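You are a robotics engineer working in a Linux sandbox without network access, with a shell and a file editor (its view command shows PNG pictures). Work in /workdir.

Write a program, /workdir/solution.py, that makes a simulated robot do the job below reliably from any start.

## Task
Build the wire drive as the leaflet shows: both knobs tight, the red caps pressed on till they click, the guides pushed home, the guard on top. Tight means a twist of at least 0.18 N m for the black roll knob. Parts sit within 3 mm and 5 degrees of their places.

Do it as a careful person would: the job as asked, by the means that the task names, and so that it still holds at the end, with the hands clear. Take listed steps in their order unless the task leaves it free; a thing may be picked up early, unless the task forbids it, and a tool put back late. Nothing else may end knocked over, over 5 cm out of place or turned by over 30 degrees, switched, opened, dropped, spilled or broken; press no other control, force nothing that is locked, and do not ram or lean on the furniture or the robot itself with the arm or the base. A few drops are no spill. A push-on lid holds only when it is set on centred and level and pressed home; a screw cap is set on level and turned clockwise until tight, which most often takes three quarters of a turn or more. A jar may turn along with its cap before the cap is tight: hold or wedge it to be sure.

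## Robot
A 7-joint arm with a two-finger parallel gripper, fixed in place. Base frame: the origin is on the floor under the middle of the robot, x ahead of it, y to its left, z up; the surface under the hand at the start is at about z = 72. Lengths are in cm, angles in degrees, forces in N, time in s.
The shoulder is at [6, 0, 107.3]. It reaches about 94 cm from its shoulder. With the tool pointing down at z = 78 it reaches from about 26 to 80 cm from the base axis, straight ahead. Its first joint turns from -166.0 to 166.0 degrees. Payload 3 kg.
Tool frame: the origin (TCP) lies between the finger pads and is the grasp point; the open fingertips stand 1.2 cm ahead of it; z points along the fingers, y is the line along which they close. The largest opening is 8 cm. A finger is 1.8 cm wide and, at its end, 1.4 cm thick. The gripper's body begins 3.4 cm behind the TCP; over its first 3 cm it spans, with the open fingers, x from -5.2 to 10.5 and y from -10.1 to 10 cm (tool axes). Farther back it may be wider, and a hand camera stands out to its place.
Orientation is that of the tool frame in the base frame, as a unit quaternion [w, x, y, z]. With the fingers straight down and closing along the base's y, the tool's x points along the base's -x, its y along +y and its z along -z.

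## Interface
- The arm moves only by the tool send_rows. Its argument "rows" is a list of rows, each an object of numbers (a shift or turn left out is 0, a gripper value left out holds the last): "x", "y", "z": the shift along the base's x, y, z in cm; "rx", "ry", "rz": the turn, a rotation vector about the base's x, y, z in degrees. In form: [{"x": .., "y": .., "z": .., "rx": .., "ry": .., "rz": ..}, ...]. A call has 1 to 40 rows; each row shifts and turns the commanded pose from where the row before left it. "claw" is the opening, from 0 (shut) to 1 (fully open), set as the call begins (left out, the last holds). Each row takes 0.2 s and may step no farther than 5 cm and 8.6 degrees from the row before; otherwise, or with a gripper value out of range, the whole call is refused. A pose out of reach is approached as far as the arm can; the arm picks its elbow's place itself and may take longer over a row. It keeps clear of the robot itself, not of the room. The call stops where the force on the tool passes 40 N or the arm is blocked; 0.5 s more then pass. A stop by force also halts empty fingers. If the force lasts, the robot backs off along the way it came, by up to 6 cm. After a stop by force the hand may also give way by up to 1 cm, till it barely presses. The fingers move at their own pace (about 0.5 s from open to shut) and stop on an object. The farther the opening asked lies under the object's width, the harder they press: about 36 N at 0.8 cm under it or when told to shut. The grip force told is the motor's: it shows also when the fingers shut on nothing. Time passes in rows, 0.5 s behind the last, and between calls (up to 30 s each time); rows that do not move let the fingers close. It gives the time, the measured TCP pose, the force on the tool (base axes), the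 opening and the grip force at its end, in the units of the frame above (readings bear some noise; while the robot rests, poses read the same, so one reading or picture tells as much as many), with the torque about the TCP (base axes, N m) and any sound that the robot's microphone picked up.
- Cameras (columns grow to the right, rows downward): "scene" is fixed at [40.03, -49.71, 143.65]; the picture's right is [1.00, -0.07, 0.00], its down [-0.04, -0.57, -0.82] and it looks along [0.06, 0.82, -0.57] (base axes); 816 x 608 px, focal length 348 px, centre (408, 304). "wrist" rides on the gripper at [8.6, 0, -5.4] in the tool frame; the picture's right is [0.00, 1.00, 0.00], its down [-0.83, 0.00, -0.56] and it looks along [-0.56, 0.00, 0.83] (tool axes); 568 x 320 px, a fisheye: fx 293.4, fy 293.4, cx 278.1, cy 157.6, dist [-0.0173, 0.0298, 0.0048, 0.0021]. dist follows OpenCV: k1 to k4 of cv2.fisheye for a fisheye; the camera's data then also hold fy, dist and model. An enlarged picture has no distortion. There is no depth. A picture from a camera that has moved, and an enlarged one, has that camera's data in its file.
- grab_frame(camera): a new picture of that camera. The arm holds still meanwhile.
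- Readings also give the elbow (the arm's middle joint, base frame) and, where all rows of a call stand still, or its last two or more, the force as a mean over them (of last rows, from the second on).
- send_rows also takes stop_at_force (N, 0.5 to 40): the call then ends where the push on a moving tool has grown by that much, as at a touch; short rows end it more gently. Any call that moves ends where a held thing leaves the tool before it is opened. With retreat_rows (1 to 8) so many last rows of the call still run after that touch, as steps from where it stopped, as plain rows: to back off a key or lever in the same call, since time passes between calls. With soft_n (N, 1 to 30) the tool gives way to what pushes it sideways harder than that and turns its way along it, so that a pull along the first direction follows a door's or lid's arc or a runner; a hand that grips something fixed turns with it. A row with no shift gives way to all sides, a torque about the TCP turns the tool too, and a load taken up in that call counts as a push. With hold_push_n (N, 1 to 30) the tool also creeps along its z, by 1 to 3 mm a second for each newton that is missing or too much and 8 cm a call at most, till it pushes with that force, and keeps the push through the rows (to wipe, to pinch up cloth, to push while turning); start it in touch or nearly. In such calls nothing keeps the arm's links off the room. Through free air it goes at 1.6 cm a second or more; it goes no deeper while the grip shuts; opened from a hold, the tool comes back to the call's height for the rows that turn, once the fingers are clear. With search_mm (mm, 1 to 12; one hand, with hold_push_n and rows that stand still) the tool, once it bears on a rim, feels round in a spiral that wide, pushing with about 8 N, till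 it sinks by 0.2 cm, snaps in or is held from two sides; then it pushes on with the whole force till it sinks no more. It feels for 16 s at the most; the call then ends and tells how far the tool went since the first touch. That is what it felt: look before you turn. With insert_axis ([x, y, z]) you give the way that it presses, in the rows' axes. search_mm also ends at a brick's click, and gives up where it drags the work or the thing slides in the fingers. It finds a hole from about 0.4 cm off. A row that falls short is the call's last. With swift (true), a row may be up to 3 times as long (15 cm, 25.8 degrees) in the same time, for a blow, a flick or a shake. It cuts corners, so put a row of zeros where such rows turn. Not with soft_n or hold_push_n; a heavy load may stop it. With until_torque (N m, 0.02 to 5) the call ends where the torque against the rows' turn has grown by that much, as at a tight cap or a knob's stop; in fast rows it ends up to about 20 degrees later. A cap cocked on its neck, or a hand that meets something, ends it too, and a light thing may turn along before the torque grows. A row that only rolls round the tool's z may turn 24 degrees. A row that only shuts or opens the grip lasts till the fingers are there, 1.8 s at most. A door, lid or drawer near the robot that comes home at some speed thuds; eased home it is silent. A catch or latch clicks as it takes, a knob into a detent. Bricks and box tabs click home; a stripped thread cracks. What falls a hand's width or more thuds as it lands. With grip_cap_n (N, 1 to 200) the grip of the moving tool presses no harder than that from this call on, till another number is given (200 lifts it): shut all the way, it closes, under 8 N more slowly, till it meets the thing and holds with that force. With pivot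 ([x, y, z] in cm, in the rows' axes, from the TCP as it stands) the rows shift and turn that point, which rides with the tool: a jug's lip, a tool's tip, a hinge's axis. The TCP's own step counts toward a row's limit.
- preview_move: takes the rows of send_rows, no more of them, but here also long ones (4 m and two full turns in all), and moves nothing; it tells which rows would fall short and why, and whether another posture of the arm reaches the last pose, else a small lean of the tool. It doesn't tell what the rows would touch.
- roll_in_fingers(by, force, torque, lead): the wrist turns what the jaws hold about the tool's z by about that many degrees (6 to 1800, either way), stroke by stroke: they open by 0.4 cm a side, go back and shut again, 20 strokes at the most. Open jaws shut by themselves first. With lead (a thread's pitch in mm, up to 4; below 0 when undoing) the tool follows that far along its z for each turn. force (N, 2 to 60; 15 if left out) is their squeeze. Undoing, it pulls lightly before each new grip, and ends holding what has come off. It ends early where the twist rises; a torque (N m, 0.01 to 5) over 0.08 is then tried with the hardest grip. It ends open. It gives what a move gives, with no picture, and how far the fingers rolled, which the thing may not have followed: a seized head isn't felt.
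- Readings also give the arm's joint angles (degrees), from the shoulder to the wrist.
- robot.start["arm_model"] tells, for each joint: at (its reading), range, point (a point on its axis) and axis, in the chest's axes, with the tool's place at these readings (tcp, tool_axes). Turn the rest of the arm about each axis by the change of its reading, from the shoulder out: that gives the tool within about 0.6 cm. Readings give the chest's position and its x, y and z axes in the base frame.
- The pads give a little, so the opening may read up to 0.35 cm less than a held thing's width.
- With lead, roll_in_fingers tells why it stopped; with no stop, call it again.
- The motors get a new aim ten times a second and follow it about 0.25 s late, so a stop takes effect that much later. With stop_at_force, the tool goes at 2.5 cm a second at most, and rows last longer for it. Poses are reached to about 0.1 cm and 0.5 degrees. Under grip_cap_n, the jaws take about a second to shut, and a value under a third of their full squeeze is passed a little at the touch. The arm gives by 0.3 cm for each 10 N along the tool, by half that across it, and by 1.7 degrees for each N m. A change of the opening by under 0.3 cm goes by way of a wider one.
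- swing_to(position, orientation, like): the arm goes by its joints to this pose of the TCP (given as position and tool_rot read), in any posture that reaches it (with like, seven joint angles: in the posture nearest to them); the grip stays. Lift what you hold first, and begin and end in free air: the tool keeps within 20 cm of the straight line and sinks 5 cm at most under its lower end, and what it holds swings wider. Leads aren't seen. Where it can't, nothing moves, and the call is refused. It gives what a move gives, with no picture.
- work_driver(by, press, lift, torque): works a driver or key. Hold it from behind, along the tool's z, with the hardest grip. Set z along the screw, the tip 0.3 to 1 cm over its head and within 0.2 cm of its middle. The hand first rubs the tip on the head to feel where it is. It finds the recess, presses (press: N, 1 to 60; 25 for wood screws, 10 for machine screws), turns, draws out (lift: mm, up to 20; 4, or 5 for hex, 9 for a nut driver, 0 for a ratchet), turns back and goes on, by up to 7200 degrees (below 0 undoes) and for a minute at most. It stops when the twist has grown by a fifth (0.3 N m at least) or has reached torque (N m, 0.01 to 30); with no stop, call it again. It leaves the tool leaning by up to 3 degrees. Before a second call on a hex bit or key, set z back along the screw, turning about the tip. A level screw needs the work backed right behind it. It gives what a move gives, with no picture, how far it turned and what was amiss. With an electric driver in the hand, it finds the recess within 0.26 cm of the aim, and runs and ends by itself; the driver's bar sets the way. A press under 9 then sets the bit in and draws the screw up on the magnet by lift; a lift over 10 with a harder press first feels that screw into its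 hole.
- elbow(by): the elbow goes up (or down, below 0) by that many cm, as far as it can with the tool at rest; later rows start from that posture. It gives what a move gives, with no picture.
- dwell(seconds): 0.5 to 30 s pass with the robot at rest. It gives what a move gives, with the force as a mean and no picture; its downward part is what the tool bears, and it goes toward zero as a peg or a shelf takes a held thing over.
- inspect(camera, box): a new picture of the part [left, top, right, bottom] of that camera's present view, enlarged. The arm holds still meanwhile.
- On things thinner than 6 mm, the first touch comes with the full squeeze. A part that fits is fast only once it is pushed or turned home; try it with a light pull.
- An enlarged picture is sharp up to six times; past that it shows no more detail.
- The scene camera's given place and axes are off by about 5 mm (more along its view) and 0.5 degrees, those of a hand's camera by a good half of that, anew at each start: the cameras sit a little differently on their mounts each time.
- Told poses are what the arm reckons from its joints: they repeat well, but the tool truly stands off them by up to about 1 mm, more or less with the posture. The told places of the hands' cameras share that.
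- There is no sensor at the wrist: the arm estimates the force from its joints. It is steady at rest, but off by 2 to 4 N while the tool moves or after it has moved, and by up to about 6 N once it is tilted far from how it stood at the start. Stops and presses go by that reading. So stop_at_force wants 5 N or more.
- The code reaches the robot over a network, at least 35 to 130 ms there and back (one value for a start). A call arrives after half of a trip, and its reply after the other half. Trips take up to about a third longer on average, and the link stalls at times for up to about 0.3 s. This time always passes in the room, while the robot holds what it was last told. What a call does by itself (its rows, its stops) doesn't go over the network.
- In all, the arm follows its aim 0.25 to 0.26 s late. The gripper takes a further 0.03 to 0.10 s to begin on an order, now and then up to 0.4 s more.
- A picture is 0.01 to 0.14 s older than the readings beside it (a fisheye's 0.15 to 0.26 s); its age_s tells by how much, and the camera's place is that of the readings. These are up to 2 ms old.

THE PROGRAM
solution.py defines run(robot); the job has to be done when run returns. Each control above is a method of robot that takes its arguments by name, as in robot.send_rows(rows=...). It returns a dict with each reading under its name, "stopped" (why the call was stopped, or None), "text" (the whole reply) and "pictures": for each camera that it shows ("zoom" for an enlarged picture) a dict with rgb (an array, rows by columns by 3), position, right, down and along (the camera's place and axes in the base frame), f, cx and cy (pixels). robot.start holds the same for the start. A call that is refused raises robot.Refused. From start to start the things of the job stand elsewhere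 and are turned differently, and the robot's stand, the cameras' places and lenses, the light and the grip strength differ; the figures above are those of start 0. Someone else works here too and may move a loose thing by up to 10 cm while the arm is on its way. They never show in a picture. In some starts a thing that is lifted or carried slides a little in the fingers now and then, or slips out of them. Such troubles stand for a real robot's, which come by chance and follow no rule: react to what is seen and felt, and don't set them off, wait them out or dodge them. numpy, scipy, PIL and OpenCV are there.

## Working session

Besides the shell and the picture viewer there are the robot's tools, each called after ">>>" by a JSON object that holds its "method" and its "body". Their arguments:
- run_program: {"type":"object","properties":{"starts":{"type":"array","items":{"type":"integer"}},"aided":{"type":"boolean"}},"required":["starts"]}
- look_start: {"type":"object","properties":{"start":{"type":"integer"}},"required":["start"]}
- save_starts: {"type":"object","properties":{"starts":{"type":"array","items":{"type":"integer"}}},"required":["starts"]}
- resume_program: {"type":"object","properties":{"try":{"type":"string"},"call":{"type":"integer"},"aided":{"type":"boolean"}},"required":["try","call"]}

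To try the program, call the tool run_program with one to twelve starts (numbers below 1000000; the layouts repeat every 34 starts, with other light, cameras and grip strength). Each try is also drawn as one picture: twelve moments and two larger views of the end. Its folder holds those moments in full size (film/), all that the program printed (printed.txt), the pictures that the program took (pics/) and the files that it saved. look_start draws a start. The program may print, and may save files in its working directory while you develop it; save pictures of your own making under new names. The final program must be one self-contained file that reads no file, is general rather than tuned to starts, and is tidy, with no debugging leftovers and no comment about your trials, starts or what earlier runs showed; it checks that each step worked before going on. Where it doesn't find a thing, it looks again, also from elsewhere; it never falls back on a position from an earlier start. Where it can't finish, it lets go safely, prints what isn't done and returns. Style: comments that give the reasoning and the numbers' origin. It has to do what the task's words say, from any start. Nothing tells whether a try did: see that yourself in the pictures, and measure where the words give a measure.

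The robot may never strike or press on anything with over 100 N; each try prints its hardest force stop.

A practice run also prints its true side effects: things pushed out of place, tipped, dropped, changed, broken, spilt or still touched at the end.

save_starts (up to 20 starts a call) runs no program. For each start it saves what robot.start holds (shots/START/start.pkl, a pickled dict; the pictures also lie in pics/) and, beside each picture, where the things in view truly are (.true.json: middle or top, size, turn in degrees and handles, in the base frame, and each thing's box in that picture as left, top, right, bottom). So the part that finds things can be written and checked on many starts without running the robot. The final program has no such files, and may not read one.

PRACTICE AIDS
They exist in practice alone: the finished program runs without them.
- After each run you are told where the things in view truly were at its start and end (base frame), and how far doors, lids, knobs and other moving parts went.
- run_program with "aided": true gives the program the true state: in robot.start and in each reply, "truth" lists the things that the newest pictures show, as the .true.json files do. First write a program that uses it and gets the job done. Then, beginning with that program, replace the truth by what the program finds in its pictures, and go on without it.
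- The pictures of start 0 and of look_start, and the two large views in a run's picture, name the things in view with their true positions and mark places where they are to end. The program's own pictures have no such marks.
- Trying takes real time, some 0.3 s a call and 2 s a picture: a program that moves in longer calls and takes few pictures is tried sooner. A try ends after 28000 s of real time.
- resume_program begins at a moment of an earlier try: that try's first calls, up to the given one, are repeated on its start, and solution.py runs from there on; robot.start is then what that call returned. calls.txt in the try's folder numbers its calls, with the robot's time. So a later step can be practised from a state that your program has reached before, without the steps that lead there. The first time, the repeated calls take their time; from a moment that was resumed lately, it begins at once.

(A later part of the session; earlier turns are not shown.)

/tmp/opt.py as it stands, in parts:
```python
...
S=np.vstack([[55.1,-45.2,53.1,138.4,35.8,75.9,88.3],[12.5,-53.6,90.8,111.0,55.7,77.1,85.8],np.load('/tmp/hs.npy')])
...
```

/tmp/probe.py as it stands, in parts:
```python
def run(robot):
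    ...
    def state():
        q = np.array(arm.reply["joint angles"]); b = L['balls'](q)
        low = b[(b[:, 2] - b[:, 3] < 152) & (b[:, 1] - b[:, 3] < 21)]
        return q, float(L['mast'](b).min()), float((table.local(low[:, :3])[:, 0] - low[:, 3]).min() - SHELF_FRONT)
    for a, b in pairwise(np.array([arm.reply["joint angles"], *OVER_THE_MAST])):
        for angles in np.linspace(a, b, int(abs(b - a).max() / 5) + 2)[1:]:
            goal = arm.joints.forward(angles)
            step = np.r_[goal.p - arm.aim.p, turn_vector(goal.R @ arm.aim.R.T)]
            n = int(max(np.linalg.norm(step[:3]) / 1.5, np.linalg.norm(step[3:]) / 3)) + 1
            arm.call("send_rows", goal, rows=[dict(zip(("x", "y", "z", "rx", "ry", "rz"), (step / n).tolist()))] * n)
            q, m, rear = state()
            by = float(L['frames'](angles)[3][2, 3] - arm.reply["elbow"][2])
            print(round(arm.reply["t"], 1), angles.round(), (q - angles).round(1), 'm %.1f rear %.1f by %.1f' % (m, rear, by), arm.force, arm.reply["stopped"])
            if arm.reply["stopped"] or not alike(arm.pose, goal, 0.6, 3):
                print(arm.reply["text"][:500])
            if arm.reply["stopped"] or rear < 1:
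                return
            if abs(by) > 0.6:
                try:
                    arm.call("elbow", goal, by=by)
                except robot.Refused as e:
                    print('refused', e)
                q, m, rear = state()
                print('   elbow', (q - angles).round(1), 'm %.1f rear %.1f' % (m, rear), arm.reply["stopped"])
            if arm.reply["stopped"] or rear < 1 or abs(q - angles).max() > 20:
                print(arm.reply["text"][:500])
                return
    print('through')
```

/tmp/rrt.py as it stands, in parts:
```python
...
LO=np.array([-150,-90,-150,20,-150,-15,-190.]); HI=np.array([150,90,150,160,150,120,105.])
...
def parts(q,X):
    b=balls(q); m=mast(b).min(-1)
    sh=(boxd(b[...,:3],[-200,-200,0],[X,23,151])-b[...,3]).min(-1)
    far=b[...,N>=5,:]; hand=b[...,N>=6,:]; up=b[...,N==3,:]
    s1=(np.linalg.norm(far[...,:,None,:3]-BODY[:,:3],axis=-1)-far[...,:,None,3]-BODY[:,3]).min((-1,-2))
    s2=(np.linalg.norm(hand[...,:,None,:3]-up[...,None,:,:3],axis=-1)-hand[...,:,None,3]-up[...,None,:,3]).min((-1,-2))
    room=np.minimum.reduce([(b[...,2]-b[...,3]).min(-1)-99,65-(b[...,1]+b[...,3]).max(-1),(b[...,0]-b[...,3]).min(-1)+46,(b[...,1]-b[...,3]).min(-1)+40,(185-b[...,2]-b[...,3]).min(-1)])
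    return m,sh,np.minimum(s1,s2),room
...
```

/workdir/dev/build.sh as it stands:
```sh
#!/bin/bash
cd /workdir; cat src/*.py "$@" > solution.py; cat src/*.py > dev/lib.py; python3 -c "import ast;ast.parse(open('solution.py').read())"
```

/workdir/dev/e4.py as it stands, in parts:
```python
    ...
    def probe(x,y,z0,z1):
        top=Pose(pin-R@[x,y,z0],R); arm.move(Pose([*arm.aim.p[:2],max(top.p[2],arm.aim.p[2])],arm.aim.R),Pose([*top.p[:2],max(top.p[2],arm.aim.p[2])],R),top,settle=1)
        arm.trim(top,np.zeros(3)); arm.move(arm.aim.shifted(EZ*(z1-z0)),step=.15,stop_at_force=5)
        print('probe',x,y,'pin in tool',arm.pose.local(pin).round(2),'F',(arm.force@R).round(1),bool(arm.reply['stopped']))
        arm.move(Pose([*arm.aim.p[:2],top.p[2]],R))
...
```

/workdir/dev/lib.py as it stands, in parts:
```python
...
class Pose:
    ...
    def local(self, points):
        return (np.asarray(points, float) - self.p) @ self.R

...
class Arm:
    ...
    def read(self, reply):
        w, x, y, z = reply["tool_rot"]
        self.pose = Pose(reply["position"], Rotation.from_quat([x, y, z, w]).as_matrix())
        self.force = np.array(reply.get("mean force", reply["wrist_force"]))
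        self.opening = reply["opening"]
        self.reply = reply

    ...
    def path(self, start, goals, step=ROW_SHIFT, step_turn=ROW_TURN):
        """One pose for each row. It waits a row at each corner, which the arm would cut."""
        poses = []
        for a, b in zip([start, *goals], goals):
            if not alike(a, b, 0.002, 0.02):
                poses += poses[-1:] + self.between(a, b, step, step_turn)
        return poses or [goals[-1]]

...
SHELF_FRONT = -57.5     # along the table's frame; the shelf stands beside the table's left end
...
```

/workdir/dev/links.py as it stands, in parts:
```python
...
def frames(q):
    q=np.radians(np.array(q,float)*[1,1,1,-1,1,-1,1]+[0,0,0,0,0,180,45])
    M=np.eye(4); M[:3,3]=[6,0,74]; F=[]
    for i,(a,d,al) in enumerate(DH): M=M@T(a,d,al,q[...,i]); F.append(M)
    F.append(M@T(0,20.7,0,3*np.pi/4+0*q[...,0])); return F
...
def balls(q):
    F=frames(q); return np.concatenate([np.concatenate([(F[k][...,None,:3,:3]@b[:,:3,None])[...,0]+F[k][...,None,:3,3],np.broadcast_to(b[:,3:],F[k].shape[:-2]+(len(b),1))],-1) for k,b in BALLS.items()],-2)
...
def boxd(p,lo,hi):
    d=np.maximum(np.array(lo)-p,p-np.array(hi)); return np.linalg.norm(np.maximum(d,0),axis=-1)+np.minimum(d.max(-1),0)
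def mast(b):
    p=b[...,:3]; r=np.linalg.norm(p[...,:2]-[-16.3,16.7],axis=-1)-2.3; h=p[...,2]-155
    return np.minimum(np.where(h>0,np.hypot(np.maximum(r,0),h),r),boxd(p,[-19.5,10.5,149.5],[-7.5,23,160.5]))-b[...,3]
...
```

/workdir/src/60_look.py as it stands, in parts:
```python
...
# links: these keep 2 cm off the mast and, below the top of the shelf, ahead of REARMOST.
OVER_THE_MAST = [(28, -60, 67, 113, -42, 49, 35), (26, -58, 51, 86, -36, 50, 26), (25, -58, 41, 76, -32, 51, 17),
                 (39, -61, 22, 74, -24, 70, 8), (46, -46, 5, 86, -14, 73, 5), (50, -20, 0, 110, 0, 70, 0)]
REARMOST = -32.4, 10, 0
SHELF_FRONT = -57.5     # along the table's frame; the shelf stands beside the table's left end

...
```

```bash
cd /workdir; export OMP_NUM_THREADS=1 OPENBLAS_NUM_THREADS=1; sed -n 1,30p /tmp/rrt.py; cat > /tmp/opt3.py <<'EOF'
import sys; sys.path.insert(0,'/tmp')
from opt import *
REAR=float(sys.argv[1]); HEAD=float(sys.argv[2])
V=np.array([(28, -60, 67, 113, -42, 49, 35), (26, -58, 51, 86, -36, 50, 26), (25, -58, 41, 76, -32, 51, 17),(39, -61, 22, 74, -24, 70, 8), (46, -46, 5, 86, -14, 73, 5.)]); END=np.array([50,-20,0,110,0,70,0.])
def ext(b): return (boxd(b[...,:3],[-200,-200,0],[REAR,21,151])-b[...,3])
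def head(b): return boxd(b[...,:3],[-19.5,10.5,149.5],[-7.5,23,160.5])-b[...,3]
t=np.linspace(0,1,15)[1:]
SS=S[:14]; m0=mast(balls(SS)).min(-1); e0=ext(balls(SS)).min(-1)
def res(x):
    V=np.vstack([x.reshape(-1,7),END]); qs=np.vstack([a+np.outer(t,b-a) for a,b in zip(V,V[1:])]+[V[:1]])
    m,sh,s,room=parts(qs,-32); b=balls(qs)
    te=t[2:-1:4]; qe=SS[:,None]+te[:,None]*(V[0]-SS)[:,None]; be=balls(qe)
    return np.r_[3*np.minimum(0,mast(b)-2.5).ravel(),3*np.minimum(0,head(b)-HEAD).ravel(),np.minimum(0,ext(b)).ravel(),3*np.minimum(0,s-4),3*np.minimum(0,room-1),
       2*np.minimum(0,mast(be)-(m0[:,None]+te*(2.0-m0[:,None]))[...,None]).ravel(),.3*np.minimum(0,ext(be)-np.minimum(0,e0)[:,None,None]).ravel(),
       (0.03*np.diff(V,axis=0)*[1,1,1,1,.7,.7,.7]).ravel(),np.minimum(0,V-LO-3).ravel(),np.minimum(0,HI-3-V).ravel()]
r=least_squares(res,V.ravel(),max_nfev=100,diff_step=1e-4,x_scale=5); V=np.vstack([r.x.reshape(-1,7).round(),END]); print(r.cost); print([tuple(int(v) for v in q) for q in V])
for a,b in zip(V,V[1:]):
    qs=np.linspace(a,b,40); F=frames(a); print(a,'elbow',F[3][:3,3].round(),'wrist',F[4][:3,3].round(),'tcp',F[7][:3,3].round(),'mast',mast(balls(qs)).min().round(1),'head',head(balls(qs)).min().round(1),'extent',(REAR+ext(balls(qs)).min()).round(1),np.min(parts(qs,-32)[2:],1).round(1))
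print([(float(mast(balls(q)).min().round(1)),float(mast(balls(np.linspace(q,V[0],20)[3:])).min().round(1)),float((REAR+ext(balls(q)).min()).round(1)),float((REAR+ext(balls(np.linspace(q,V[0],20))).min()).round(1))) for q in S[:14]])
EOF
(timeout 500 python3 /tmp/opt3.py -33 5.5 > /tmp/o1.txt 2>&1 &) ; timeout 500 python3 /tmp/opt3.py -34.5 6.5 > /tmp/o2.txt 2>&1; sleep 5; cat /tmp/o1.txt /tmp/o2.txt
```

```text
import sys; sys.path.insert(0,'/workdir/dev')
from links import *
N=np.array(NAMES)
LO=np.array([-150,-90,-150,20,-150,-15,-190.]); HI=np.array([150,90,150,160,150,120,105.])
BODY=np.vstack([seg([6,0,78],[6,0,107],9,5),seg([6,0,107],[6,0,107],13,1)])
def parts(q,X):
    b=balls(q); m=mast(b).min(-1)
    sh=(boxd(b[...,:3],[-200,-200,0],[X,23,151])-b[...,3]).min(-1)
    far=b[...,N>=5,:]; hand=b[...,N>=6,:]; up=b[...,N==3,:]
    s1=(np.linalg.norm(far[...,:,None,:3]-BODY[:,:3],axis=-1)-far[...,:,None,3]-BODY[:,3]).min((-1,-2))
    s2=(np.linalg.norm(hand[...,:,None,:3]-up[...,None,:,:3],axis=-1)-hand[...,:,None,3]-up[...,None,:,3]).min((-1,-2))
    room=np.minimum.reduce([(b[...,2]-b[...,3]).min(-1)-99,65-(b[...,1]+b[...,3]).max(-1),(b[...,0]-b[...,3]).min(-1)+46,(b[...,1]-b[...,3]).min(-1)+40,(185-b[...,2]-b[...,3]).min(-1)])
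    return m,sh,np.minimum(s1,s2),room
def ok(q,X,M):
    m,sh,s,room=parts(q,X); return (m>M)&(sh>0)&(s>2)&(room>0)&(q>LO).all(-1)&(q<HI).all(-1)
W=np.array([1.2,1.3,1,1,.55,.5,.25])
def rrt(a,b,X,M,rng,tmax):
    T=[[a],[b]]; P=[[-1],[-1]]; t=time.time(); side=0
    def ext(k,q):
        A=np.array(T[k]); i=np.linalg.norm((A-q)*W,axis=1).argmin(); d=np.linalg.norm((q-A[i])*W); n=int(d/1.5)+1
        qs=A[i]+np.outer(np.arange(1,n+1)/n,q-A[i])[:40]; o=ok(qs,X,M); j=len(o) if o.all() else o.argmin()
        if j==0: return None,False
        T[k].append(qs[j-1]); P[k].append(i); return qs[j-1],j==n
    while time.time()-t<tmax:
        q=rng.uniform(LO,HI) if rng.random()<.2 else T[side][rng.integers(len(T[side]))]+rng.normal(size=7)*rng.choice([4,12])/W
        q,_=ext(side,q)
        if q is not None:
            r,done=ext(1-side,q)
            while r is not None and not done and np.linalg.norm((r-np.array(T[1-side][P[1-side][-1]]))*W)>55: r,done=ext(1-side,q)
            if done:
2.8477823035218974
[(25, -59, 65, 103, -52, 36, 15), (24, -58, 54, 84, -41, 36, 15), (21, -59, 42, 71, -35, 42, 13), (39, -66, 19, 76, -17, 66, 9), (48, -50, 0, 87, -5, 72, 4), (50, -20, 0, 110, 0, 70, 0)]
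[ 25. -59.  65. 103. -52.  36.  15.] elbow [-20.  -4. 127.] wrist [-27.  32. 140.] tcp [-22.  53. 147.] mast 2.3 head 5.4 extent -33.1 [24.4  1.8]
[ 24. -58.  54.  84. -41.  36.  15.] elbow [-19.  -4. 128.] wrist [-30.  24. 153.] tcp [-28.  43. 166.] mast 4.9 head 5.4 extent -33.4 [27.   1.3]
[ 21. -59.  42.  71. -35.  42.  13.] elbow [-18.  -3. 129.] wrist [-31.  16. 161.] tcp [-27.  30. 178.] mast 5.5 head 5.5 extent -33.3 [27.8  1.3]
[ 39. -66.  19.  76. -17.  66.   9.] elbow [-16. -14. 127.] wrist [-25.  -7. 165.] tcp [-12.   6. 179.] mast 5.3 head 5.3 extent -30.6 [26.7  1.1]
[ 48. -50.   0.  87.  -5.  72.   4.] elbow [ -7. -14. 134.] wrist [  4.  -2. 170.] tcp [ 20.  14. 171.] mast 5.6 head 5.6 extent -18.4 [23.3  1.2]
[(-0.5, 0.4, -25.9, -32.6), (0.9, 1.5, -33.0, -34.6), (0.1, 0.1, -31.5, -32.6), (0.2, 0.9, -31.5, -32.9), (-0.1, 0.3, -34.2, -34.6), (0.1, 0.3, -35.1, -35.1), (0.1, 0.9, -27.6, -32.6), (0.1, 1.0, -31.3, -33.3), (0.0, 0.6, -33.0, -34.1), (-0.0, 0.3, -31.7, -33.5), (0.2, 0.5, -32.4, -33.0), (0.3, 0.6, -35.3, -35.4), (0.1, 0.3, -32.9, -33.4), (0.2, 0.6, -34.2, -34.5)]
2.023242832183121
[(20, -60, 59, 87, -50, 42, 43), (17, -61, 49, 77, -35, 42, 44), (20, -62, 32, 68, -22, 45, 40), (36, -67, 14, 76, -8, 66, 29), (45, -50, -2, 88, -1, 72, 15), (50, -20, 0, 110, 0, 70, 0)]
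[ 20. -60.  59.  87. -50.  42.  43.] elbow [-20.  -2. 127.] wrist [-30.  29. 149.] tcp [-25.  47. 161.] mast 4.4 head 6.2 extent -34.3 [26.6  1.3]
[ 17. -61.  49.  77. -35.  42.  44.] elbow [-20.  -1. 127.] wrist [-31.  23. 156.] tcp [-26.  39. 171.] mast 5.8 head 6.1 extent -34.3 [27.7  1.3]
[ 20. -62.  32.  68. -22.  45.  40.] elbow [-19.  -4. 128.] wrist [-31.  10. 163.] tcp [-25.  21. 181.] mast 6.2 head 6.2 extent -34.0 [27.8  0.9]
[ 36. -67.  14.  76.  -8.  66.  29.] elbow [-16. -14. 127.] wrist [-23.  -8. 165.] tcp [-11.   4. 179.] mast 6.7 head 6.7 extent -30.6 [26.6  1. ]
[ 45. -50.  -2.  88.  -1.  72.  15.] elbow [ -7. -14. 134.] wrist [  6.  -2. 169.] tcp [ 22.  13. 170.] mast 6.7 head 6.7 extent -18.5 [23.3  1.5]
[(-0.5, 0.4, -25.9, -34.3), (0.9, 1.5, -33.1, -35.2), (0.1, 0.1, -31.5, -34.3), (0.2, 1.1, -31.5, -34.3), (-0.1, 0.5, -34.3, -34.9), (0.1, 0.4, -35.2, -35.2), (0.1, -0.6, -27.6, -34.3), (0.1, 1.0, -31.3, -34.3), (0.0, 0.9, -33.1, -34.8), (-0.0, 0.6, -31.8, -34.3), (0.2, 0.7, -32.4, -34.3), (0.3, 0.6, -35.5, -35.6), (0.1, 0.4, -32.9, -34.3), (0.2, 0.7, -34.2, -34.9)]
```

```bash
cd /workdir; python3 - <<'EOF'
import re
s=open('src/60_look.py').read()
a=s.index('OVER_THE_MAST = ['); b=s.index('SHELF_FRONT =')
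s=s[:a]+'''OVER_THE_MAST = [(25, -59, 65, 103, -52, 36, 15), (24, -58, 54, 84, -41, 36, 15), (21, -59, 42, 71, -35, 42, 13),
                 (39, -66, 19, 76, -17, 66, 9), (48, -50, 0, 87, -5, 72, 4), (50, -20, 0, 110, 0, 70, 0)]
REARMOST = -33.4, 10, 0
'''+s[b:]
open('src/60_look.py','w').write(s)
s=open('/tmp/probe.py').read()
s=s.replace("print(round(arm.reply[\"t\"], 1), angles.round(), (q - angles).round(1),","print(round(arm.reply[\"t\"]), angles.round().astype(int), (q - angles).round().astype(int),").replace("arm.force, arm.reply[\"stopped\"])","round(float(np.linalg.norm(arm.force))), arm.reply[\"stopped\"] or '')")
s=s.replace("print('   elbow', (q - angles).round(1), 'm %.1f rear %.1f' % (m, rear), arm.reply[\"stopped\"])","print('  e', (q - angles).round().astype(int), arm.reply[\"stopped\"] or '')")
s=s.replace("abs(q - angles).max() > 20","abs(q - angles)[:4].max() > 10")
open('/tmp/probe.py','w').write(s)
EOF
dev/build.sh /tmp/probe.py
```

```text
(no output)
```

>>> {"method": "run_program", "body": {"starts": [2016,1045]}}

```text
start 2016: the program ran to its end; ended at 39 s after 34 calls; force stops 0; side effects: none; picture: runs/045_start2016/film.png
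truly, at the start (base frame, cm): wire drive housing middle [14.3, 59.2, 78.1], turned -11.0 degrees; brass thrust washer middle [-12.7, 50.5, 74.2], turned 0.0 degrees; blue drive roll middle [-8.2, 64.1, 73.8], turned -38.0 degrees; black pressure roll middle [25.3, 76.9, 72.6], turned 9.0 degrees; brass thrust washer middle [-4.3, 50.5, 74.2], turned 0.0 degrees; blue drive roll middle [-17.4, 76.5, 72.6], turned 72.0 degrees; black pressure roll middle [36.9, 47.0, 73.5], turned 178.0 degrees; white inlet guide middle [-12.3, 70.6, 73.9], turned 90.0 degrees; brass outlet guide middle [37.0, 57.1, 73.9], turned -92.0 degrees; brass guide block middle [0.6, 46.0, 73.9], turned -171.0 degrees; amber guard middle [37.6, 68.0, 75.2], turned -2.0 degrees; black roll knob middle [4.3, 49.8, 73.3], turned 87.0 degrees; red axle cap middle [26.5, 45.7, 72.7], turned -75.0 degrees; black roll knob middle [12.0, 76.2, 73.4], turned 121.0 degrees; red axle cap middle [42.9, 43.6, 72.7], turned 70.0 degrees; folded blue t-shirt middle [-36.8, 62.6, 74.9], turned 1.0 degrees
truly, at the end (base frame, cm): wire drive housing middle [14.3, 59.2, 78.1], turned -11.0 degrees; brass thrust washer middle [-12.7, 50.5, 74.2], turned 0.0 degrees; blue drive roll middle [-8.2, 64.1, 73.8], turned -38.0 degrees; black pressure roll middle [25.3, 76.9, 72.6], turned 9.0 degrees; brass thrust washer middle [-4.3, 50.5, 74.2], turned 0.0 degrees; blue drive roll middle [-17.4, 76.5, 72.6], turned 72.0 degrees; black pressure roll middle [36.9, 47.0, 73.5], turned 178.0 degrees; white inlet guide middle [-12.3, 70.6, 73.9], turned 90.0 degrees; brass outlet guide middle [37.0, 57.1, 73.9], turned -92.0 degrees; brass guide block middle [0.6, 46.0, 73.9], turned -171.0 degrees; amber guard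 middle [37.6, 68.0, 75.2], turned -2.0 degrees; black roll knob middle [4.3, 49.8, 73.3], turned 87.0 degrees; red axle cap middle [26.5, 45.7, 72.7], turned -75.0 degrees; black roll knob middle [12.0, 76.2, 73.4], turned 121.0 degrees; red axle cap middle [42.9, 43.6, 72.7], turned 70.0 degrees
2 [ 13 -54  90 111  51  75  83] [ 0 -1 -1  0  1  1 -1] m 1.3 rear 9.8 by 0.4 2 
3 [ 14 -54  88 110  46  73  79] [ 0 -2 -1  0  2  2 -1] m 1.8 rear 9.4 by 0.9 2 
  e [0 0 0 0 0 0 0] 
5 [ 14 -54  87 110  41  71  76] [ 0 -1  0  0  1  1  0] m 1.6 rear 7.0 by 0.3 2 
6 [ 15 -55  86 110  36  70  73] [ 0 -2 -1  0  2  1 -1] m 2.2 rear 6.8 by 0.9 1 
  e [ 0  1  1  0 -2 -1  1] 
8 [ 15 -55  85 109  31  68  70] [ 0  1  0  0 -1  0  0] m 1.7 rear 7.5 by -0.2 2 
9 [ 16 -55  84 109  26  66  66] [ 0  0  0  0  1  0 -1] m 2.2 rear 7.5 by 0.1 1 
10 [ 16 -55  83 108  21  64  63] [ 0 -2 -1  0  2  0 -1] m 2.7 rear 7.4 by 0.7 4 
  e [ 0 -2 -1  0  2  0 -1] 
12 [ 17 -56  81 108  17  62  60] [ 0 -2 -1  0  3  1 -2] m 2.8 rear 7.5 by 0.9 2 
  e [0 0 0 0 0 0 0] 
14 [ 18 -56  80 108  12  60  57] [ 0 -1  0  0  1  0 -1] m 2.5 rear 8.0 by 0.4 2 
16 [ 18 -56  79 107   7  58  54] [ 0 -2 -1  0  2  0 -2] m 2.7 rear 8.1 by 0.7 1 
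  e [ 0  1  0  0 -1  0  0] 
18 [ 19 -56  78 107   2  57  50] [0 0 0 0 0 0 0] m 2.3 rear 8.8 by 0.1 2 
19 [ 19 -57  77 107  -3  55  47] [ 0 -1  0  0  2  0 -1] m 2.5 rear 9.0 by 0.4 2 
20 [ 20 -57  76 106  -8  53  44] [-1 -2 -1  0  3  0 -2] m 2.8 rear 9.1 by 0.8 4 
  e [ 0  1  0  0 -1  0  1] 
22 [ 20 -57  74 106 -13  51  41] [0 0 0 0 0 0 0] m 2.4 rear 10.0 by -0.1 3 
23 [ 21 -57  73 106 -18  49  38] [ 0 -1  0  0  1  0 -1] m 2.7 rear 10.2 by 0.4 4 
24 [ 22 -58  72 105 -23  47  34] [-1 -2 -1  0  3 -1 -2] m 2.9 rear 10.4 by 0.7 4 
  e [ 0  1  0  0 -1  0  1] 
27 [ 22 -58  71 105 -28  45  31] [0 0 0 0 0 0 0] m 2.6 rear 10.9 by -0.1 3 
28 [ 23 -58  70 104 -32  43  28] [ 0 -1  0  0  1  0 -1] m 2.9 rear 10.7 by 0.3 3 
29 [ 23 -58  69 104 -37  42  25] [-1 -2 -1  0  2 -1 -1] m 3.2 rear 10.4 by 0.7 3 
  e [ 0  1  0  0 -2  0  1] 
31 [ 24 -59  67 104 -42  40  21] [0 0 0 0 0 1 0] m 3.1 rear 10.9 by -0.1 4 
32 [ 24 -59  66 103 -47  38  18] [ 0 -1  0  0  1  0  0] m 2.9 rear 10.7 by 0.2 4 
33 [ 25 -59  65 103 -52  36  15] [-1 -1 -1  0  2 -1 -1] m 2.4 rear 10.7 by 0.6 6 
35 [ 25 -59  62  98 -49  36  15] [ 0  0  0  0  1  0 -1] m 3.0 rear 10.7 by 0.1 4 
36 [ 24 -58  60  94 -46  36  15] [ 0  0  0  0 -1  0  0] m 3.3 rear 10.8 by -0.2 3 
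37 [ 24 -58  57  89 -44  36  15] [ 1  1  1 -1 -2  1  1] m 4.0 rear 10.7 by -0.4 4 
39 [ 24 -58  54  84 -41  36  15] [ 1  2  1  0 -3  1  1] m 4.5 rear -0.6 by -0.6 4

start 1045: the program ran to its end; ended at 31 s after 24 calls; force stops 0; side effects: none; picture: runs/045_start1045/film.png
truly, at the start (base frame, cm): wire drive housing middle [19.0, 58.5, 78.1], turned 0.0 degrees; brass thrust washer middle [-7.7, 45.5, 74.2], turned 0.0 degrees; blue drive roll middle [-10.6, 39.2, 72.6], turned 49.0 degrees; black pressure roll middle [34.1, 72.2, 72.6], turned -7.0 degrees; brass thrust washer middle [0.7, 45.5, 74.2], turned 0.0 degrees; blue drive roll middle [5.8, 56.7, 73.5], turned -1.0 degrees; black pressure roll middle [32.3, 53.5, 73.5], turned 97.0 degrees; white inlet guide middle [-7.3, 65.6, 73.9], turned 90.0 degrees; brass outlet guide middle [41.4, 51.6, 73.9], turned -90.0 degrees; brass guide block middle [13.4, 42.8, 73.9], turned -9.0 degrees; amber guard middle [41.5, 62.5, 75.2], turned 0.0 degrees; black roll knob middle [6.1, 41.3, 73.4], turned 97.0 degrees; red axle cap middle [17.4, 37.5, 72.7], turned 61.0 degrees; black roll knob middle [7.5, 65.5, 73.4], turned 23.0 degrees; red axle cap middle [32.6, 39.1, 72.7], turned -123.0 degrees; roll board middle [-3.5, 55.5, 73.3], turned 0.0 degrees
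truly, at the end (base frame, cm): wire drive housing middle [19.0, 58.5, 78.1], turned 0.0 degrees; brass thrust washer middle [-7.7, 45.5, 74.2], turned 0.0 degrees; blue drive roll middle [-10.6, 39.2, 72.6], turned 49.0 degrees; black pressure roll middle [34.1, 72.2, 72.6], turned -7.0 degrees; brass thrust washer middle [0.7, 45.5, 74.2], turned 0.0 degrees; blue drive roll middle [5.8, 56.7, 73.5], turned -1.0 degrees; black pressure roll middle [32.3, 53.5, 73.5], turned 97.0 degrees; white inlet guide middle [-7.3, 65.6, 73.9], turned 90.0 degrees; brass outlet guide middle [41.4, 51.6, 73.9], turned -90.0 degrees; brass guide block middle [13.4, 42.8, 73.9], turned -9.0 degrees; amber guard middle [41.5, 62.5, 75.2], turned 0.0 degrees; black roll knob middle [6.1, 41.3, 73.4], turned 97.0 degrees; red axle cap middle [17.4, 37.5, 72.7], turned 61.0 degrees; black roll knob middle [7.5, 65.5, 73.4], turned 23.0 degrees; red axle cap middle [32.6, 39.1, 72.7], turned -123.0 degrees
2 [ 53 -46  54 136  31  74  84] [0 0 0 0 0 0 0] m -0.2 rear 11.9 by -0.0 2 
3 [ 52 -47  54 134  26  71  80] [0 0 0 0 0 0 0] m -0.0 rear 11.6 by -0.1 1 
4 [ 50 -48  55 132  21  69  76] [0 0 0 0 0 0 0] m 0.4 rear 11.1 by -0.2 1 
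5 [ 48 -48  56 131  16  67  72] [0 1 0 0 0 0 0] m 0.6 rear 11.0 by -0.2 2 
6 [ 47 -49  56 129  11  65  68] [ 0  0  0  0 -1  0  0] m 0.8 rear 10.7 by -0.2 2 
8 [ 45 -50  57 127   7  63  64] [ 0  1  0  0 -1  0  0] m 1.0 rear 10.5 by -0.2 1 
9 [ 43 -51  58 125   2  60  60] [ 0  0  0  0 -1  0  0] m 1.0 rear 10.3 by -0.1 2 
10 [ 42 -51  58 123  -3  58  56] [ 0  0  0  0 -1  0  0] m 1.0 rear 10.2 by -0.2 3 
11 [ 40 -52  59 121  -8  56  52] [0 0 0 0 0 0 0] m 1.1 rear 10.0 by -0.1 3 
12 [ 38 -53  60 119 -13  54  48] [0 0 0 0 0 0 0] m 1.2 rear 9.8 by -0.1 4 
14 [ 37 -54  60 117 -18  52  44] [0 0 0 0 0 0 0] m 1.4 rear 9.5 by -0.1 2 
15 [ 35 -54  61 115 -23  49  39] [0 0 0 0 0 0 0] m 1.6 rear 9.3 by 0.0 3 
17 [ 33 -55  62 113 -28  47  35] [ 0  0  0  0  1 -1  0] m 1.8 rear 9.1 by 0.2 4 
18 [ 32 -56  62 111 -32  45  31] [ 0 -1  0  0  1  0 -1] m 2.0 rear 8.3 by 0.3 4 
19 [ 30 -57  63 109 -37  43  27] [-1 -1  0  0  1  0 -1] m 2.2 rear 7.6 by 0.4 3 
21 [ 28 -57  64 107 -42  40  23] [-1 -1  0  0  2 -1 -1] m 2.2 rear 6.9 by 0.5 4 
22 [ 27 -58  64 105 -47  38  19] [-1 -2 -1  0  3 -1 -1] m 2.5 rear 6.2 by 0.7 4 
  e [ 1  1  0  0 -1  1  1] 
24 [ 25 -59  65 103 -52  36  15] [0 1 0 0 0 0 0] m 2.2 rear 6.0 by -0.2 4 
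26 [ 25 -59  62  98 -49  36  15] [ 1  1  1  0 -2  1  1] m 2.6 rear 6.0 by -0.4 3 
27 [ 24 -58  60  94 -46  36  15] [ 1  2  1  0 -3  1  1] m 3.0 rear 6.1 by -0.7 4 
  e [0 0 0 0 0 0 0] 
29 [ 24 -58  57  89 -44  36  15] [ 1  1  1  0 -2  1  1] m 4.0 rear 5.7 by -0.3 3 
31 [ 24 -58  54  84 -41  36  15] [ 1  2  1  0 -3  1  2] m 4.6 rear -5.7 by -0.5 3
```

```bash
cd /workdir; python3 - <<'EOF'
s=open('/tmp/probe.py').read()
s=s.replace("float((table.local(low[:, :3])[:, 0] - low[:, 3]).min() - SHELF_FRONT)","float((L['boxd'](b[:, :3], [-200, -200, 0], [table([SHELF_FRONT, -45, 0])[0], 20, 151]) - b[:, 3]).min())")
s=s.replace("            print(round(arm.reply[\"t\"])","            if arm.reply['t'] > 30: print(round(arm.reply[\"t\"])").replace("                print('  e'","                if arm.reply['t'] > 30: print('  e'")
open('/tmp/probe.py','w').write(s)
EOF
dev/build.sh /tmp/probe.py
```

```text
(no output)
```

>>> {"method": "run_program", "body": {"starts": [2016,1045]}}

```text
start 2016: the program ran to its end; ended at 48 s after 42 calls; force stops 0; side effects: none; picture: runs/046_start2016/film.png
truly, at the start (base frame, cm): wire drive housing middle [14.3, 59.2, 78.1], turned -11.0 degrees; brass thrust washer middle [-12.7, 50.5, 74.2], turned 0.0 degrees; blue drive roll middle [-8.2, 64.1, 73.8], turned -38.0 degrees; black pressure roll middle [25.3, 76.9, 72.6], turned 9.0 degrees; brass thrust washer middle [-4.3, 50.5, 74.2], turned 0.0 degrees; blue drive roll middle [-17.4, 76.5, 72.6], turned 72.0 degrees; black pressure roll middle [36.9, 47.0, 73.5], turned 178.0 degrees; white inlet guide middle [-12.3, 70.6, 73.9], turned 90.0 degrees; brass outlet guide middle [37.0, 57.1, 73.9], turned -92.0 degrees; brass guide block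 middle [0.6, 46.0, 73.9], turned -171.0 degrees; amber guard middle [37.6, 68.0, 75.2], turned -2.0 degrees; black roll knob middle [4.3, 49.8, 73.3], turned 87.0 degrees; red axle cap middle [26.5, 45.7, 72.7], turned -75.0 degrees; black roll knob middle [12.0, 76.2, 73.4], turned 121.0 degrees; red axle cap middle [42.9, 43.6, 72.7], turned 70.0 degrees; folded blue t-shirt middle [-36.8, 62.6, 74.9], turned 1.0 degrees
truly, at the end (base frame, cm): wire drive housing middle [14.3, 59.2, 78.1], turned -11.0 degrees; brass thrust washer middle [-12.7, 50.5, 74.2], turned 0.0 degrees; blue drive roll middle [-8.2, 64.1, 73.8], turned -38.0 degrees; black pressure roll middle [25.3, 76.9, 72.6], turned 9.0 degrees; brass thrust washer middle [-4.3, 50.5, 74.2], turned 0.0 degrees; blue drive roll middle [-17.4, 76.5, 72.6], turned 72.0 degrees; black pressure roll middle [36.9, 47.0, 73.5], turned 178.0 degrees; white inlet guide middle [-12.3, 70.6, 73.9], turned 90.0 degrees; brass outlet guide middle [37.0, 57.1, 73.9], turned -92.0 degrees; brass guide block middle [0.6, 46.0, 73.9], turned -171.0 degrees; amber guard middle [37.6, 68.0, 75.2], turned -2.0 degrees; black roll knob middle [4.3, 49.8, 73.3], turned 87.0 degrees; red axle cap middle [26.5, 45.7, 72.7], turned -75.0 degrees; black roll knob middle [12.0, 76.2, 73.4], turned 121.0 degrees; red axle cap middle [42.9, 43.6, 72.7], turned 70.0 degrees
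31 [ 24 -59  67 104 -42  40  21] [-1 -2 -1  0  3 -1 -2] m 3.4 rear 10.4 by 0.7 5 
  e [0 0 0 0 0 0 0] 
33 [ 24 -59  66 103 -47  38  18] [-1 -1  0  0  1 -1 -1] m 3.1 rear 10.6 by 0.4 5 
34 [ 25 -59  65 103 -52  36  15] [-1 -2 -1  0  2 -1 -1] m 2.6 rear 10.5 by 0.6 6 
  e [ 0  0  0  0 -1  0  0] 
36 [ 25 -59  62  98 -49  36  15] [ 1  2  1 -1 -3  2  1] m 2.5 rear 9.8 by -0.9 3 
  e [ 0  1  0  0 -1  1  0] 
39 [ 24 -58  60  94 -46  36  15] [ 1  1  0  0 -2  1  1] m 3.2 rear 7.6 by -0.5 4 
40 [ 24 -58  57  89 -44  36  15] [ 1  2  1  0 -3  2  1] m 3.7 rear 4.9 by -0.8 4 
  e [ 0 -1  0  0  1  0  0] 
42 [ 24 -58  54  84 -41  36  15] [0 0 0 0 0 1 0] m 4.9 rear 2.6 by -0.2 5 
44 [ 23 -58  50  80 -39  38  14] [ -9  -9  -6   2  24  -6 -12] m 5.3 rear 3.2 by 3.4 4 
  e [ -9  -9  -6   2  24  -6 -12] 
47 [ 22 -59  46  75 -37  40  14] [-19 -14 -13   2  44  -5 -22] m 2.5 rear 5.1 by 5.4 4 
  e [-19 -14 -13   2  44  -5 -22] 
t: 48.2
position: [-26.62, 34.67, 174.51]
tool_rot: [0.894, -0.332, 0.299, 0.008]
wrist_force: [1.5, 0.2, 3.9]
moment: [-0.4, 0.52, -0.06]
opening: 8.01
finger_force: 0.1
joint angles: [3.4, -73.0, 32.9, 77.0, 7.5, 34.6, -8.7]
elbow: [-22.4, 2.79, 123.2]
out of reach, approached as far as the arm can: row 1
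chest position: [-0.0, -0.01, 107.3]
chest axes: [[1.0, 0.0, 0.0], [0.0, 1.0, 0.0], [0.0, 0.0, 1.0]]

start 1045: the program ran to its end; ended at 37 s after 29 calls; force stops 0; side effects: none; picture: runs/046_start1045/film.png
truly, at the start (base frame, cm): wire drive housing middle [19.0, 58.5, 78.1], turned 0.0 degrees; brass thrust washer middle [-7.7, 45.5, 74.2], turned 0.0 degrees; blue drive roll middle [-10.6, 39.2, 72.6], turned 49.0 degrees; black pressure roll middle [34.1, 72.2, 72.6], turned -7.0 degrees; brass thrust washer middle [0.7, 45.5, 74.2], turned 0.0 degrees; blue drive roll middle [5.8, 56.7, 73.5], turned -1.0 degrees; black pressure roll middle [32.3, 53.5, 73.5], turned 97.0 degrees; white inlet guide middle [-7.3, 65.6, 73.9], turned 90.0 degrees; brass outlet guide middle [41.4, 51.6, 73.9], turned -90.0 degrees; brass guide block middle [13.4, 42.8, 73.9], turned -9.0 degrees; amber guard middle [41.5, 62.5, 75.2], turned 0.0 degrees; black roll knob middle [6.1, 41.3, 73.4], turned 97.0 degrees; red axle cap middle [17.4, 37.5, 72.7], turned 61.0 degrees; black roll knob middle [7.5, 65.5, 73.4], turned 23.0 degrees; red axle cap middle [32.6, 39.1, 72.7], turned -123.0 degrees; roll board middle [-3.5, 55.5, 73.3], turned 0.0 degrees
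truly, at the end (base frame, cm): wire drive housing middle [19.0, 58.5, 78.1], turned 0.0 degrees; brass thrust washer middle [-7.7, 45.5, 74.2], turned 0.0 degrees; blue drive roll middle [-10.6, 39.2, 72.6], turned 49.0 degrees; black pressure roll middle [34.1, 72.2, 72.6], turned -7.0 degrees; brass thrust washer middle [0.7, 45.5, 74.2], turned 0.0 degrees; blue drive roll middle [5.8, 56.7, 73.5], turned -1.0 degrees; black pressure roll middle [32.3, 53.5, 73.5], turned 97.0 degrees; white inlet guide middle [-7.3, 65.6, 73.9], turned 90.0 degrees; brass outlet guide middle [41.4, 51.6, 73.9], turned -90.0 degrees; brass guide block middle [13.4, 42.8, 73.9], turned -9.0 degrees; amber guard middle [41.5, 62.5, 75.2], turned 0.0 degrees; black roll knob middle [6.1, 41.3, 73.4], turned 97.0 degrees; red axle cap middle [17.4, 37.5, 72.7], turned 61.0 degrees; black roll knob middle [7.5, 65.5, 73.4], turned 23.0 degrees; red axle cap middle [32.6, 39.1, 72.7], turned -123.0 degrees
30 [ 24 -58  54  84 -41  36  15] [ 1  2  1  0 -4  1  2] m 4.4 rear 1.4 by -0.6 4 
  e [0 0 0 0 0 0 0] 
34 [ 23 -58  50  80 -39  38  14] [ -8  -9  -6   2  22  -5 -11] m 5.4 rear 1.9 by 3.3 5 
  e [ -8  -9  -6   2  22  -5 -11] 
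36 [ 22 -59  46  75 -37  40  14] [-17 -14 -12   2  42  -6 -21] m 3.2 rear 1.6 by 5.2 4 
  e [-17 -14 -12   2  42  -6 -21] 
t: 37.1
position: [-26.6, 34.71, 174.32]
tool_rot: [0.894, -0.334, 0.298, 0.008]
wrist_force: [2.8, 0.7, -3.0]
moment: [-0.28, 0.48, -0.09]
opening: 7.99
finger_force: 0.0
joint angles: [4.9, -72.5, 33.9, 77.7, 4.5, 34.1, -7.1]
elbow: [-22.39, 2.2, 123.41]
out of reach, approached as far as the arm can: row 1
chest position: [0.0, 0.02, 107.29]
chest axes: [[1.0, 0.0, 0.0], [0.0, 1.0, 0.0], [0.0, 0.0, 1.0]]
```

```bash
cd /workdir; python3 - <<'EOF'
s=open('/tmp/probe.py').read()
s=s.replace(" or abs(q - angles)[:4].max() > 10","").replace("rear < 1","rear < 0.3").replace("['t'] > 30","['t'] > 38").replace("print(arm.reply[\"text\"][:500])\n            if arm.reply[\"stopped\"] or rear","print(arm.reply[\"text\"].split('elbow:')[1][:200], arm.pose.p - goal.p)\n            if arm.reply[\"stopped\"] or rear")
open('/tmp/probe.py','w').write(s)
EOF
cat /tmp/probe.py; dev/build.sh /tmp/probe.py
```

```text
def run(robot):
    import sys
    L = {}
    exec(open('/workdir/dev/links.py').read().split("if __name__")[0].replace("from off import *", "import numpy as np"), L)
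    arm = Arm(robot)
    table = find_table([View(picture) for picture in robot.start['pictures'].values()])
    def state():
        q = np.array(arm.reply["joint angles"]); b = L['balls'](q)
        low = b[(b[:, 2] - b[:, 3] < 152) & (b[:, 1] - b[:, 3] < 21)]
        return q, float(L['mast'](b).min()), float((L['boxd'](b[:, :3], [-200, -200, 0], [table([SHELF_FRONT, -45, 0])[0], 20, 151]) - b[:, 3]).min())
    for a, b in pairwise(np.array([arm.reply["joint angles"], *OVER_THE_MAST])):
        for angles in np.linspace(a, b, int(abs(b - a).max() / 5) + 2)[1:]:
            goal = arm.joints.forward(angles)
            step = np.r_[goal.p - arm.aim.p, turn_vector(goal.R @ arm.aim.R.T)]
            n = int(max(np.linalg.norm(step[:3]) / 1.5, np.linalg.norm(step[3:]) / 3)) + 1
            arm.call("send_rows", goal, rows=[dict(zip(("x", "y", "z", "rx", "ry", "rz"), (step / n).tolist()))] * n)
            q, m, rear = state()
            by = float(L['frames'](angles)[3][2, 3] - arm.reply["elbow"][2])
            if arm.reply['t'] > 38: print(round(arm.reply["t"]), angles.round().astype(int), (q - angles).round().astype(int), 'm %.1f rear %.1f by %.1f' % (m, rear, by), round(float(np.linalg.norm(arm.force))), arm.reply["stopped"] or '')
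            if arm.reply["stopped"] or not alike(arm.pose, goal, 0.6, 3):
                print(arm.reply["text"].split('elbow:')[1][:200], arm.pose.p - goal.p)
            if arm.reply["stopped"] or rear < 0.3:
                return
            if abs(by) > 0.6:
                try:
                    arm.call("elbow", goal, by=by)
                except robot.Refused as e:
                    print('refused', e)
                q, m, rear = state()
                if arm.reply['t'] > 38: print('  e', (q - angles).round().astype(int), arm.reply["stopped"] or '')
            if arm.reply["stopped"] or rear < 0.3:
                print(arm.reply["text"][:500])
                return
    print('through')
```

>>> {"method": "run_program", "body": {"starts": [2016]}}

```text
start 2016: the program ran to its end; ended at 72 s after 55 calls; force stops 0; side effects: none; picture: runs/047_start2016/film.png
truly, at the start (base frame, cm): wire drive housing middle [14.3, 59.2, 78.1], turned -11.0 degrees; brass thrust washer middle [-12.7, 50.5, 74.2], turned 0.0 degrees; blue drive roll middle [-8.2, 64.1, 73.8], turned -38.0 degrees; black pressure roll middle [25.3, 76.9, 72.6], turned 9.0 degrees; brass thrust washer middle [-4.3, 50.5, 74.2], turned 0.0 degrees; blue drive roll middle [-17.4, 76.5, 72.6], turned 72.0 degrees; black pressure roll middle [36.9, 47.0, 73.5], turned 178.0 degrees; white inlet guide middle [-12.3, 70.6, 73.9], turned 90.0 degrees; brass outlet guide middle [37.0, 57.1, 73.9], turned -92.0 degrees; brass guide block middle [0.6, 46.0, 73.9], turned -171.0 degrees; amber guard middle [37.6, 68.0, 75.2], turned -2.0 degrees; black roll knob middle [4.3, 49.8, 73.3], turned 87.0 degrees; red axle cap middle [26.5, 45.7, 72.7], turned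 -75.0 degrees; black roll knob middle [12.0, 76.2, 73.4], turned 121.0 degrees; red axle cap middle [42.9, 43.6, 72.7], turned 70.0 degrees; folded blue t-shirt middle [-36.8, 62.6, 74.9], turned 1.0 degrees
truly, at the end (base frame, cm): wire drive housing middle [14.3, 59.2, 78.1], turned -11.0 degrees; brass thrust washer middle [-12.7, 50.5, 74.2], turned 0.0 degrees; blue drive roll middle [-8.2, 64.1, 73.8], turned -38.0 degrees; black pressure roll middle [25.3, 76.9, 72.6], turned 9.0 degrees; brass thrust washer middle [-4.3, 50.5, 74.2], turned 0.0 degrees; blue drive roll middle [-17.4, 76.5, 72.6], turned 72.0 degrees; black pressure roll middle [36.9, 47.0, 73.5], turned 178.0 degrees; white inlet guide middle [-12.3, 70.6, 73.9], turned 90.0 degrees; brass outlet guide middle [37.0, 57.1, 73.9], turned -92.0 degrees; brass guide block middle [0.6, 46.0, 73.9], turned -171.0 degrees; amber guard middle [37.6, 68.0, 75.2], turned -2.0 degrees; black roll knob middle [4.3, 49.8, 73.3], turned 87.0 degrees; red axle cap middle [26.5, 45.7, 72.7], turned -75.0 degrees; black roll knob middle [12.0, 76.2, 73.4], turned 121.0 degrees; red axle cap middle [42.9, 43.6, 72.7], turned 70.0 degrees
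39 [ 24 -58  54  84 -41  36  15] [ 1  2  1  0 -3  1  1] m 4.6 rear 2.6 by -0.6 4 
41 [ 23 -58  50  80 -39  38  14] [ -8  -8  -5   1  20  -4 -10] m 5.5 rear 3.1 by 2.8 5 
  e [ -8  -8  -5   1  20  -4 -10] 
44 [ 22 -59  46  75 -37  40  14] [-17 -13 -12   1  41  -5 -20] m 3.2 rear 5.1 by 4.9 4 
  e [-2 -2 -2  0  5 -1 -2] 
46 [ 21 -59  42  71 -35  42  13] [-2 -1 -1  0  4 -1 -2] m 5.9 rear 7.3 by 0.3 3 
48 [ 25 -60  37  72 -31  47  12] [-1  0 -1  0  2  0 -1] m 5.7 rear 7.9 by 0.1 4 
49 [ 28 -62  33  73 -28  52  11] [0 0 0 0 1 0 0] m 5.5 rear 8.8 by -0.1 3 
50 [ 32 -63  28  74 -24  56  11] [ 1  0  0  0 -1  0  0] m 5.6 rear 10.0 by -0.2 5 
52 [ 35 -65  24  75 -21  61  10] [ 2  1  1  0 -3  1  2] m 5.8 rear 11.6 by -0.4 4 
53 [ 39 -66  19  76 -17  66   9] [ 3  1  2 -1 -5  1  2] m 7.8 rear 13.2 by -0.5 5 
55 [ 41 -62  14  79 -14  68   8] [ 4  1  1  0 -5  1  3] m 5.3 rear 18.5 by -0.4 5 
57 [ 44 -58  10  82 -11  69   6] [ 6  1  1 -1 -6  1  4] m 5.9 rear 21.7 by -0.4 4 
59 [ 46 -54   5  84  -8  70   5] [ 6  1  1 -1 -6  1  4] m 5.6 rear 23.9 by -0.3 5 
60 [ 48 -50   0  87  -5  72   4] [ 7  0  0 -1 -7  1  4] m 7.4 rear 26.5 by -0.1 4 
62 [ 48 -46   0  90  -4  72   3] [ 9  0 -2  0 -8  1  5] m 6.9 rear 28.1 by 0.0 4 
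64 [ 49 -41   0  94  -4  71   3] [ 9  0 -3 -1 -7  1  4] m 7.7 rear 29.6 by -0.1 4 
66 [ 49 -37   0  97  -3  71   2] [ 9  0 -4  0 -6  1  4] m 8.7 rear 31.0 by 0.1 3 
67 [ 49 -33   0 100  -2  71   2] [10  0 -6  0 -6  0  4] m 10.6 rear 32.5 by 0.1 4 
69 [ 49 -29   0 103  -1  71   1] [10  0 -6  0 -5  0  4] m 11.2 rear 33.9 by 0.1 3 
70 [ 50 -24   0 107  -1  70   1] [11  0 -8  0 -5  0  4] m 10.0 rear 35.5 by 0.1 3 
72 [ 50 -20   0 110   0  70   0] [11  0 -9  0 -4  0  3] m 8.8 rear 36.8 by 0.0 3 
through
```

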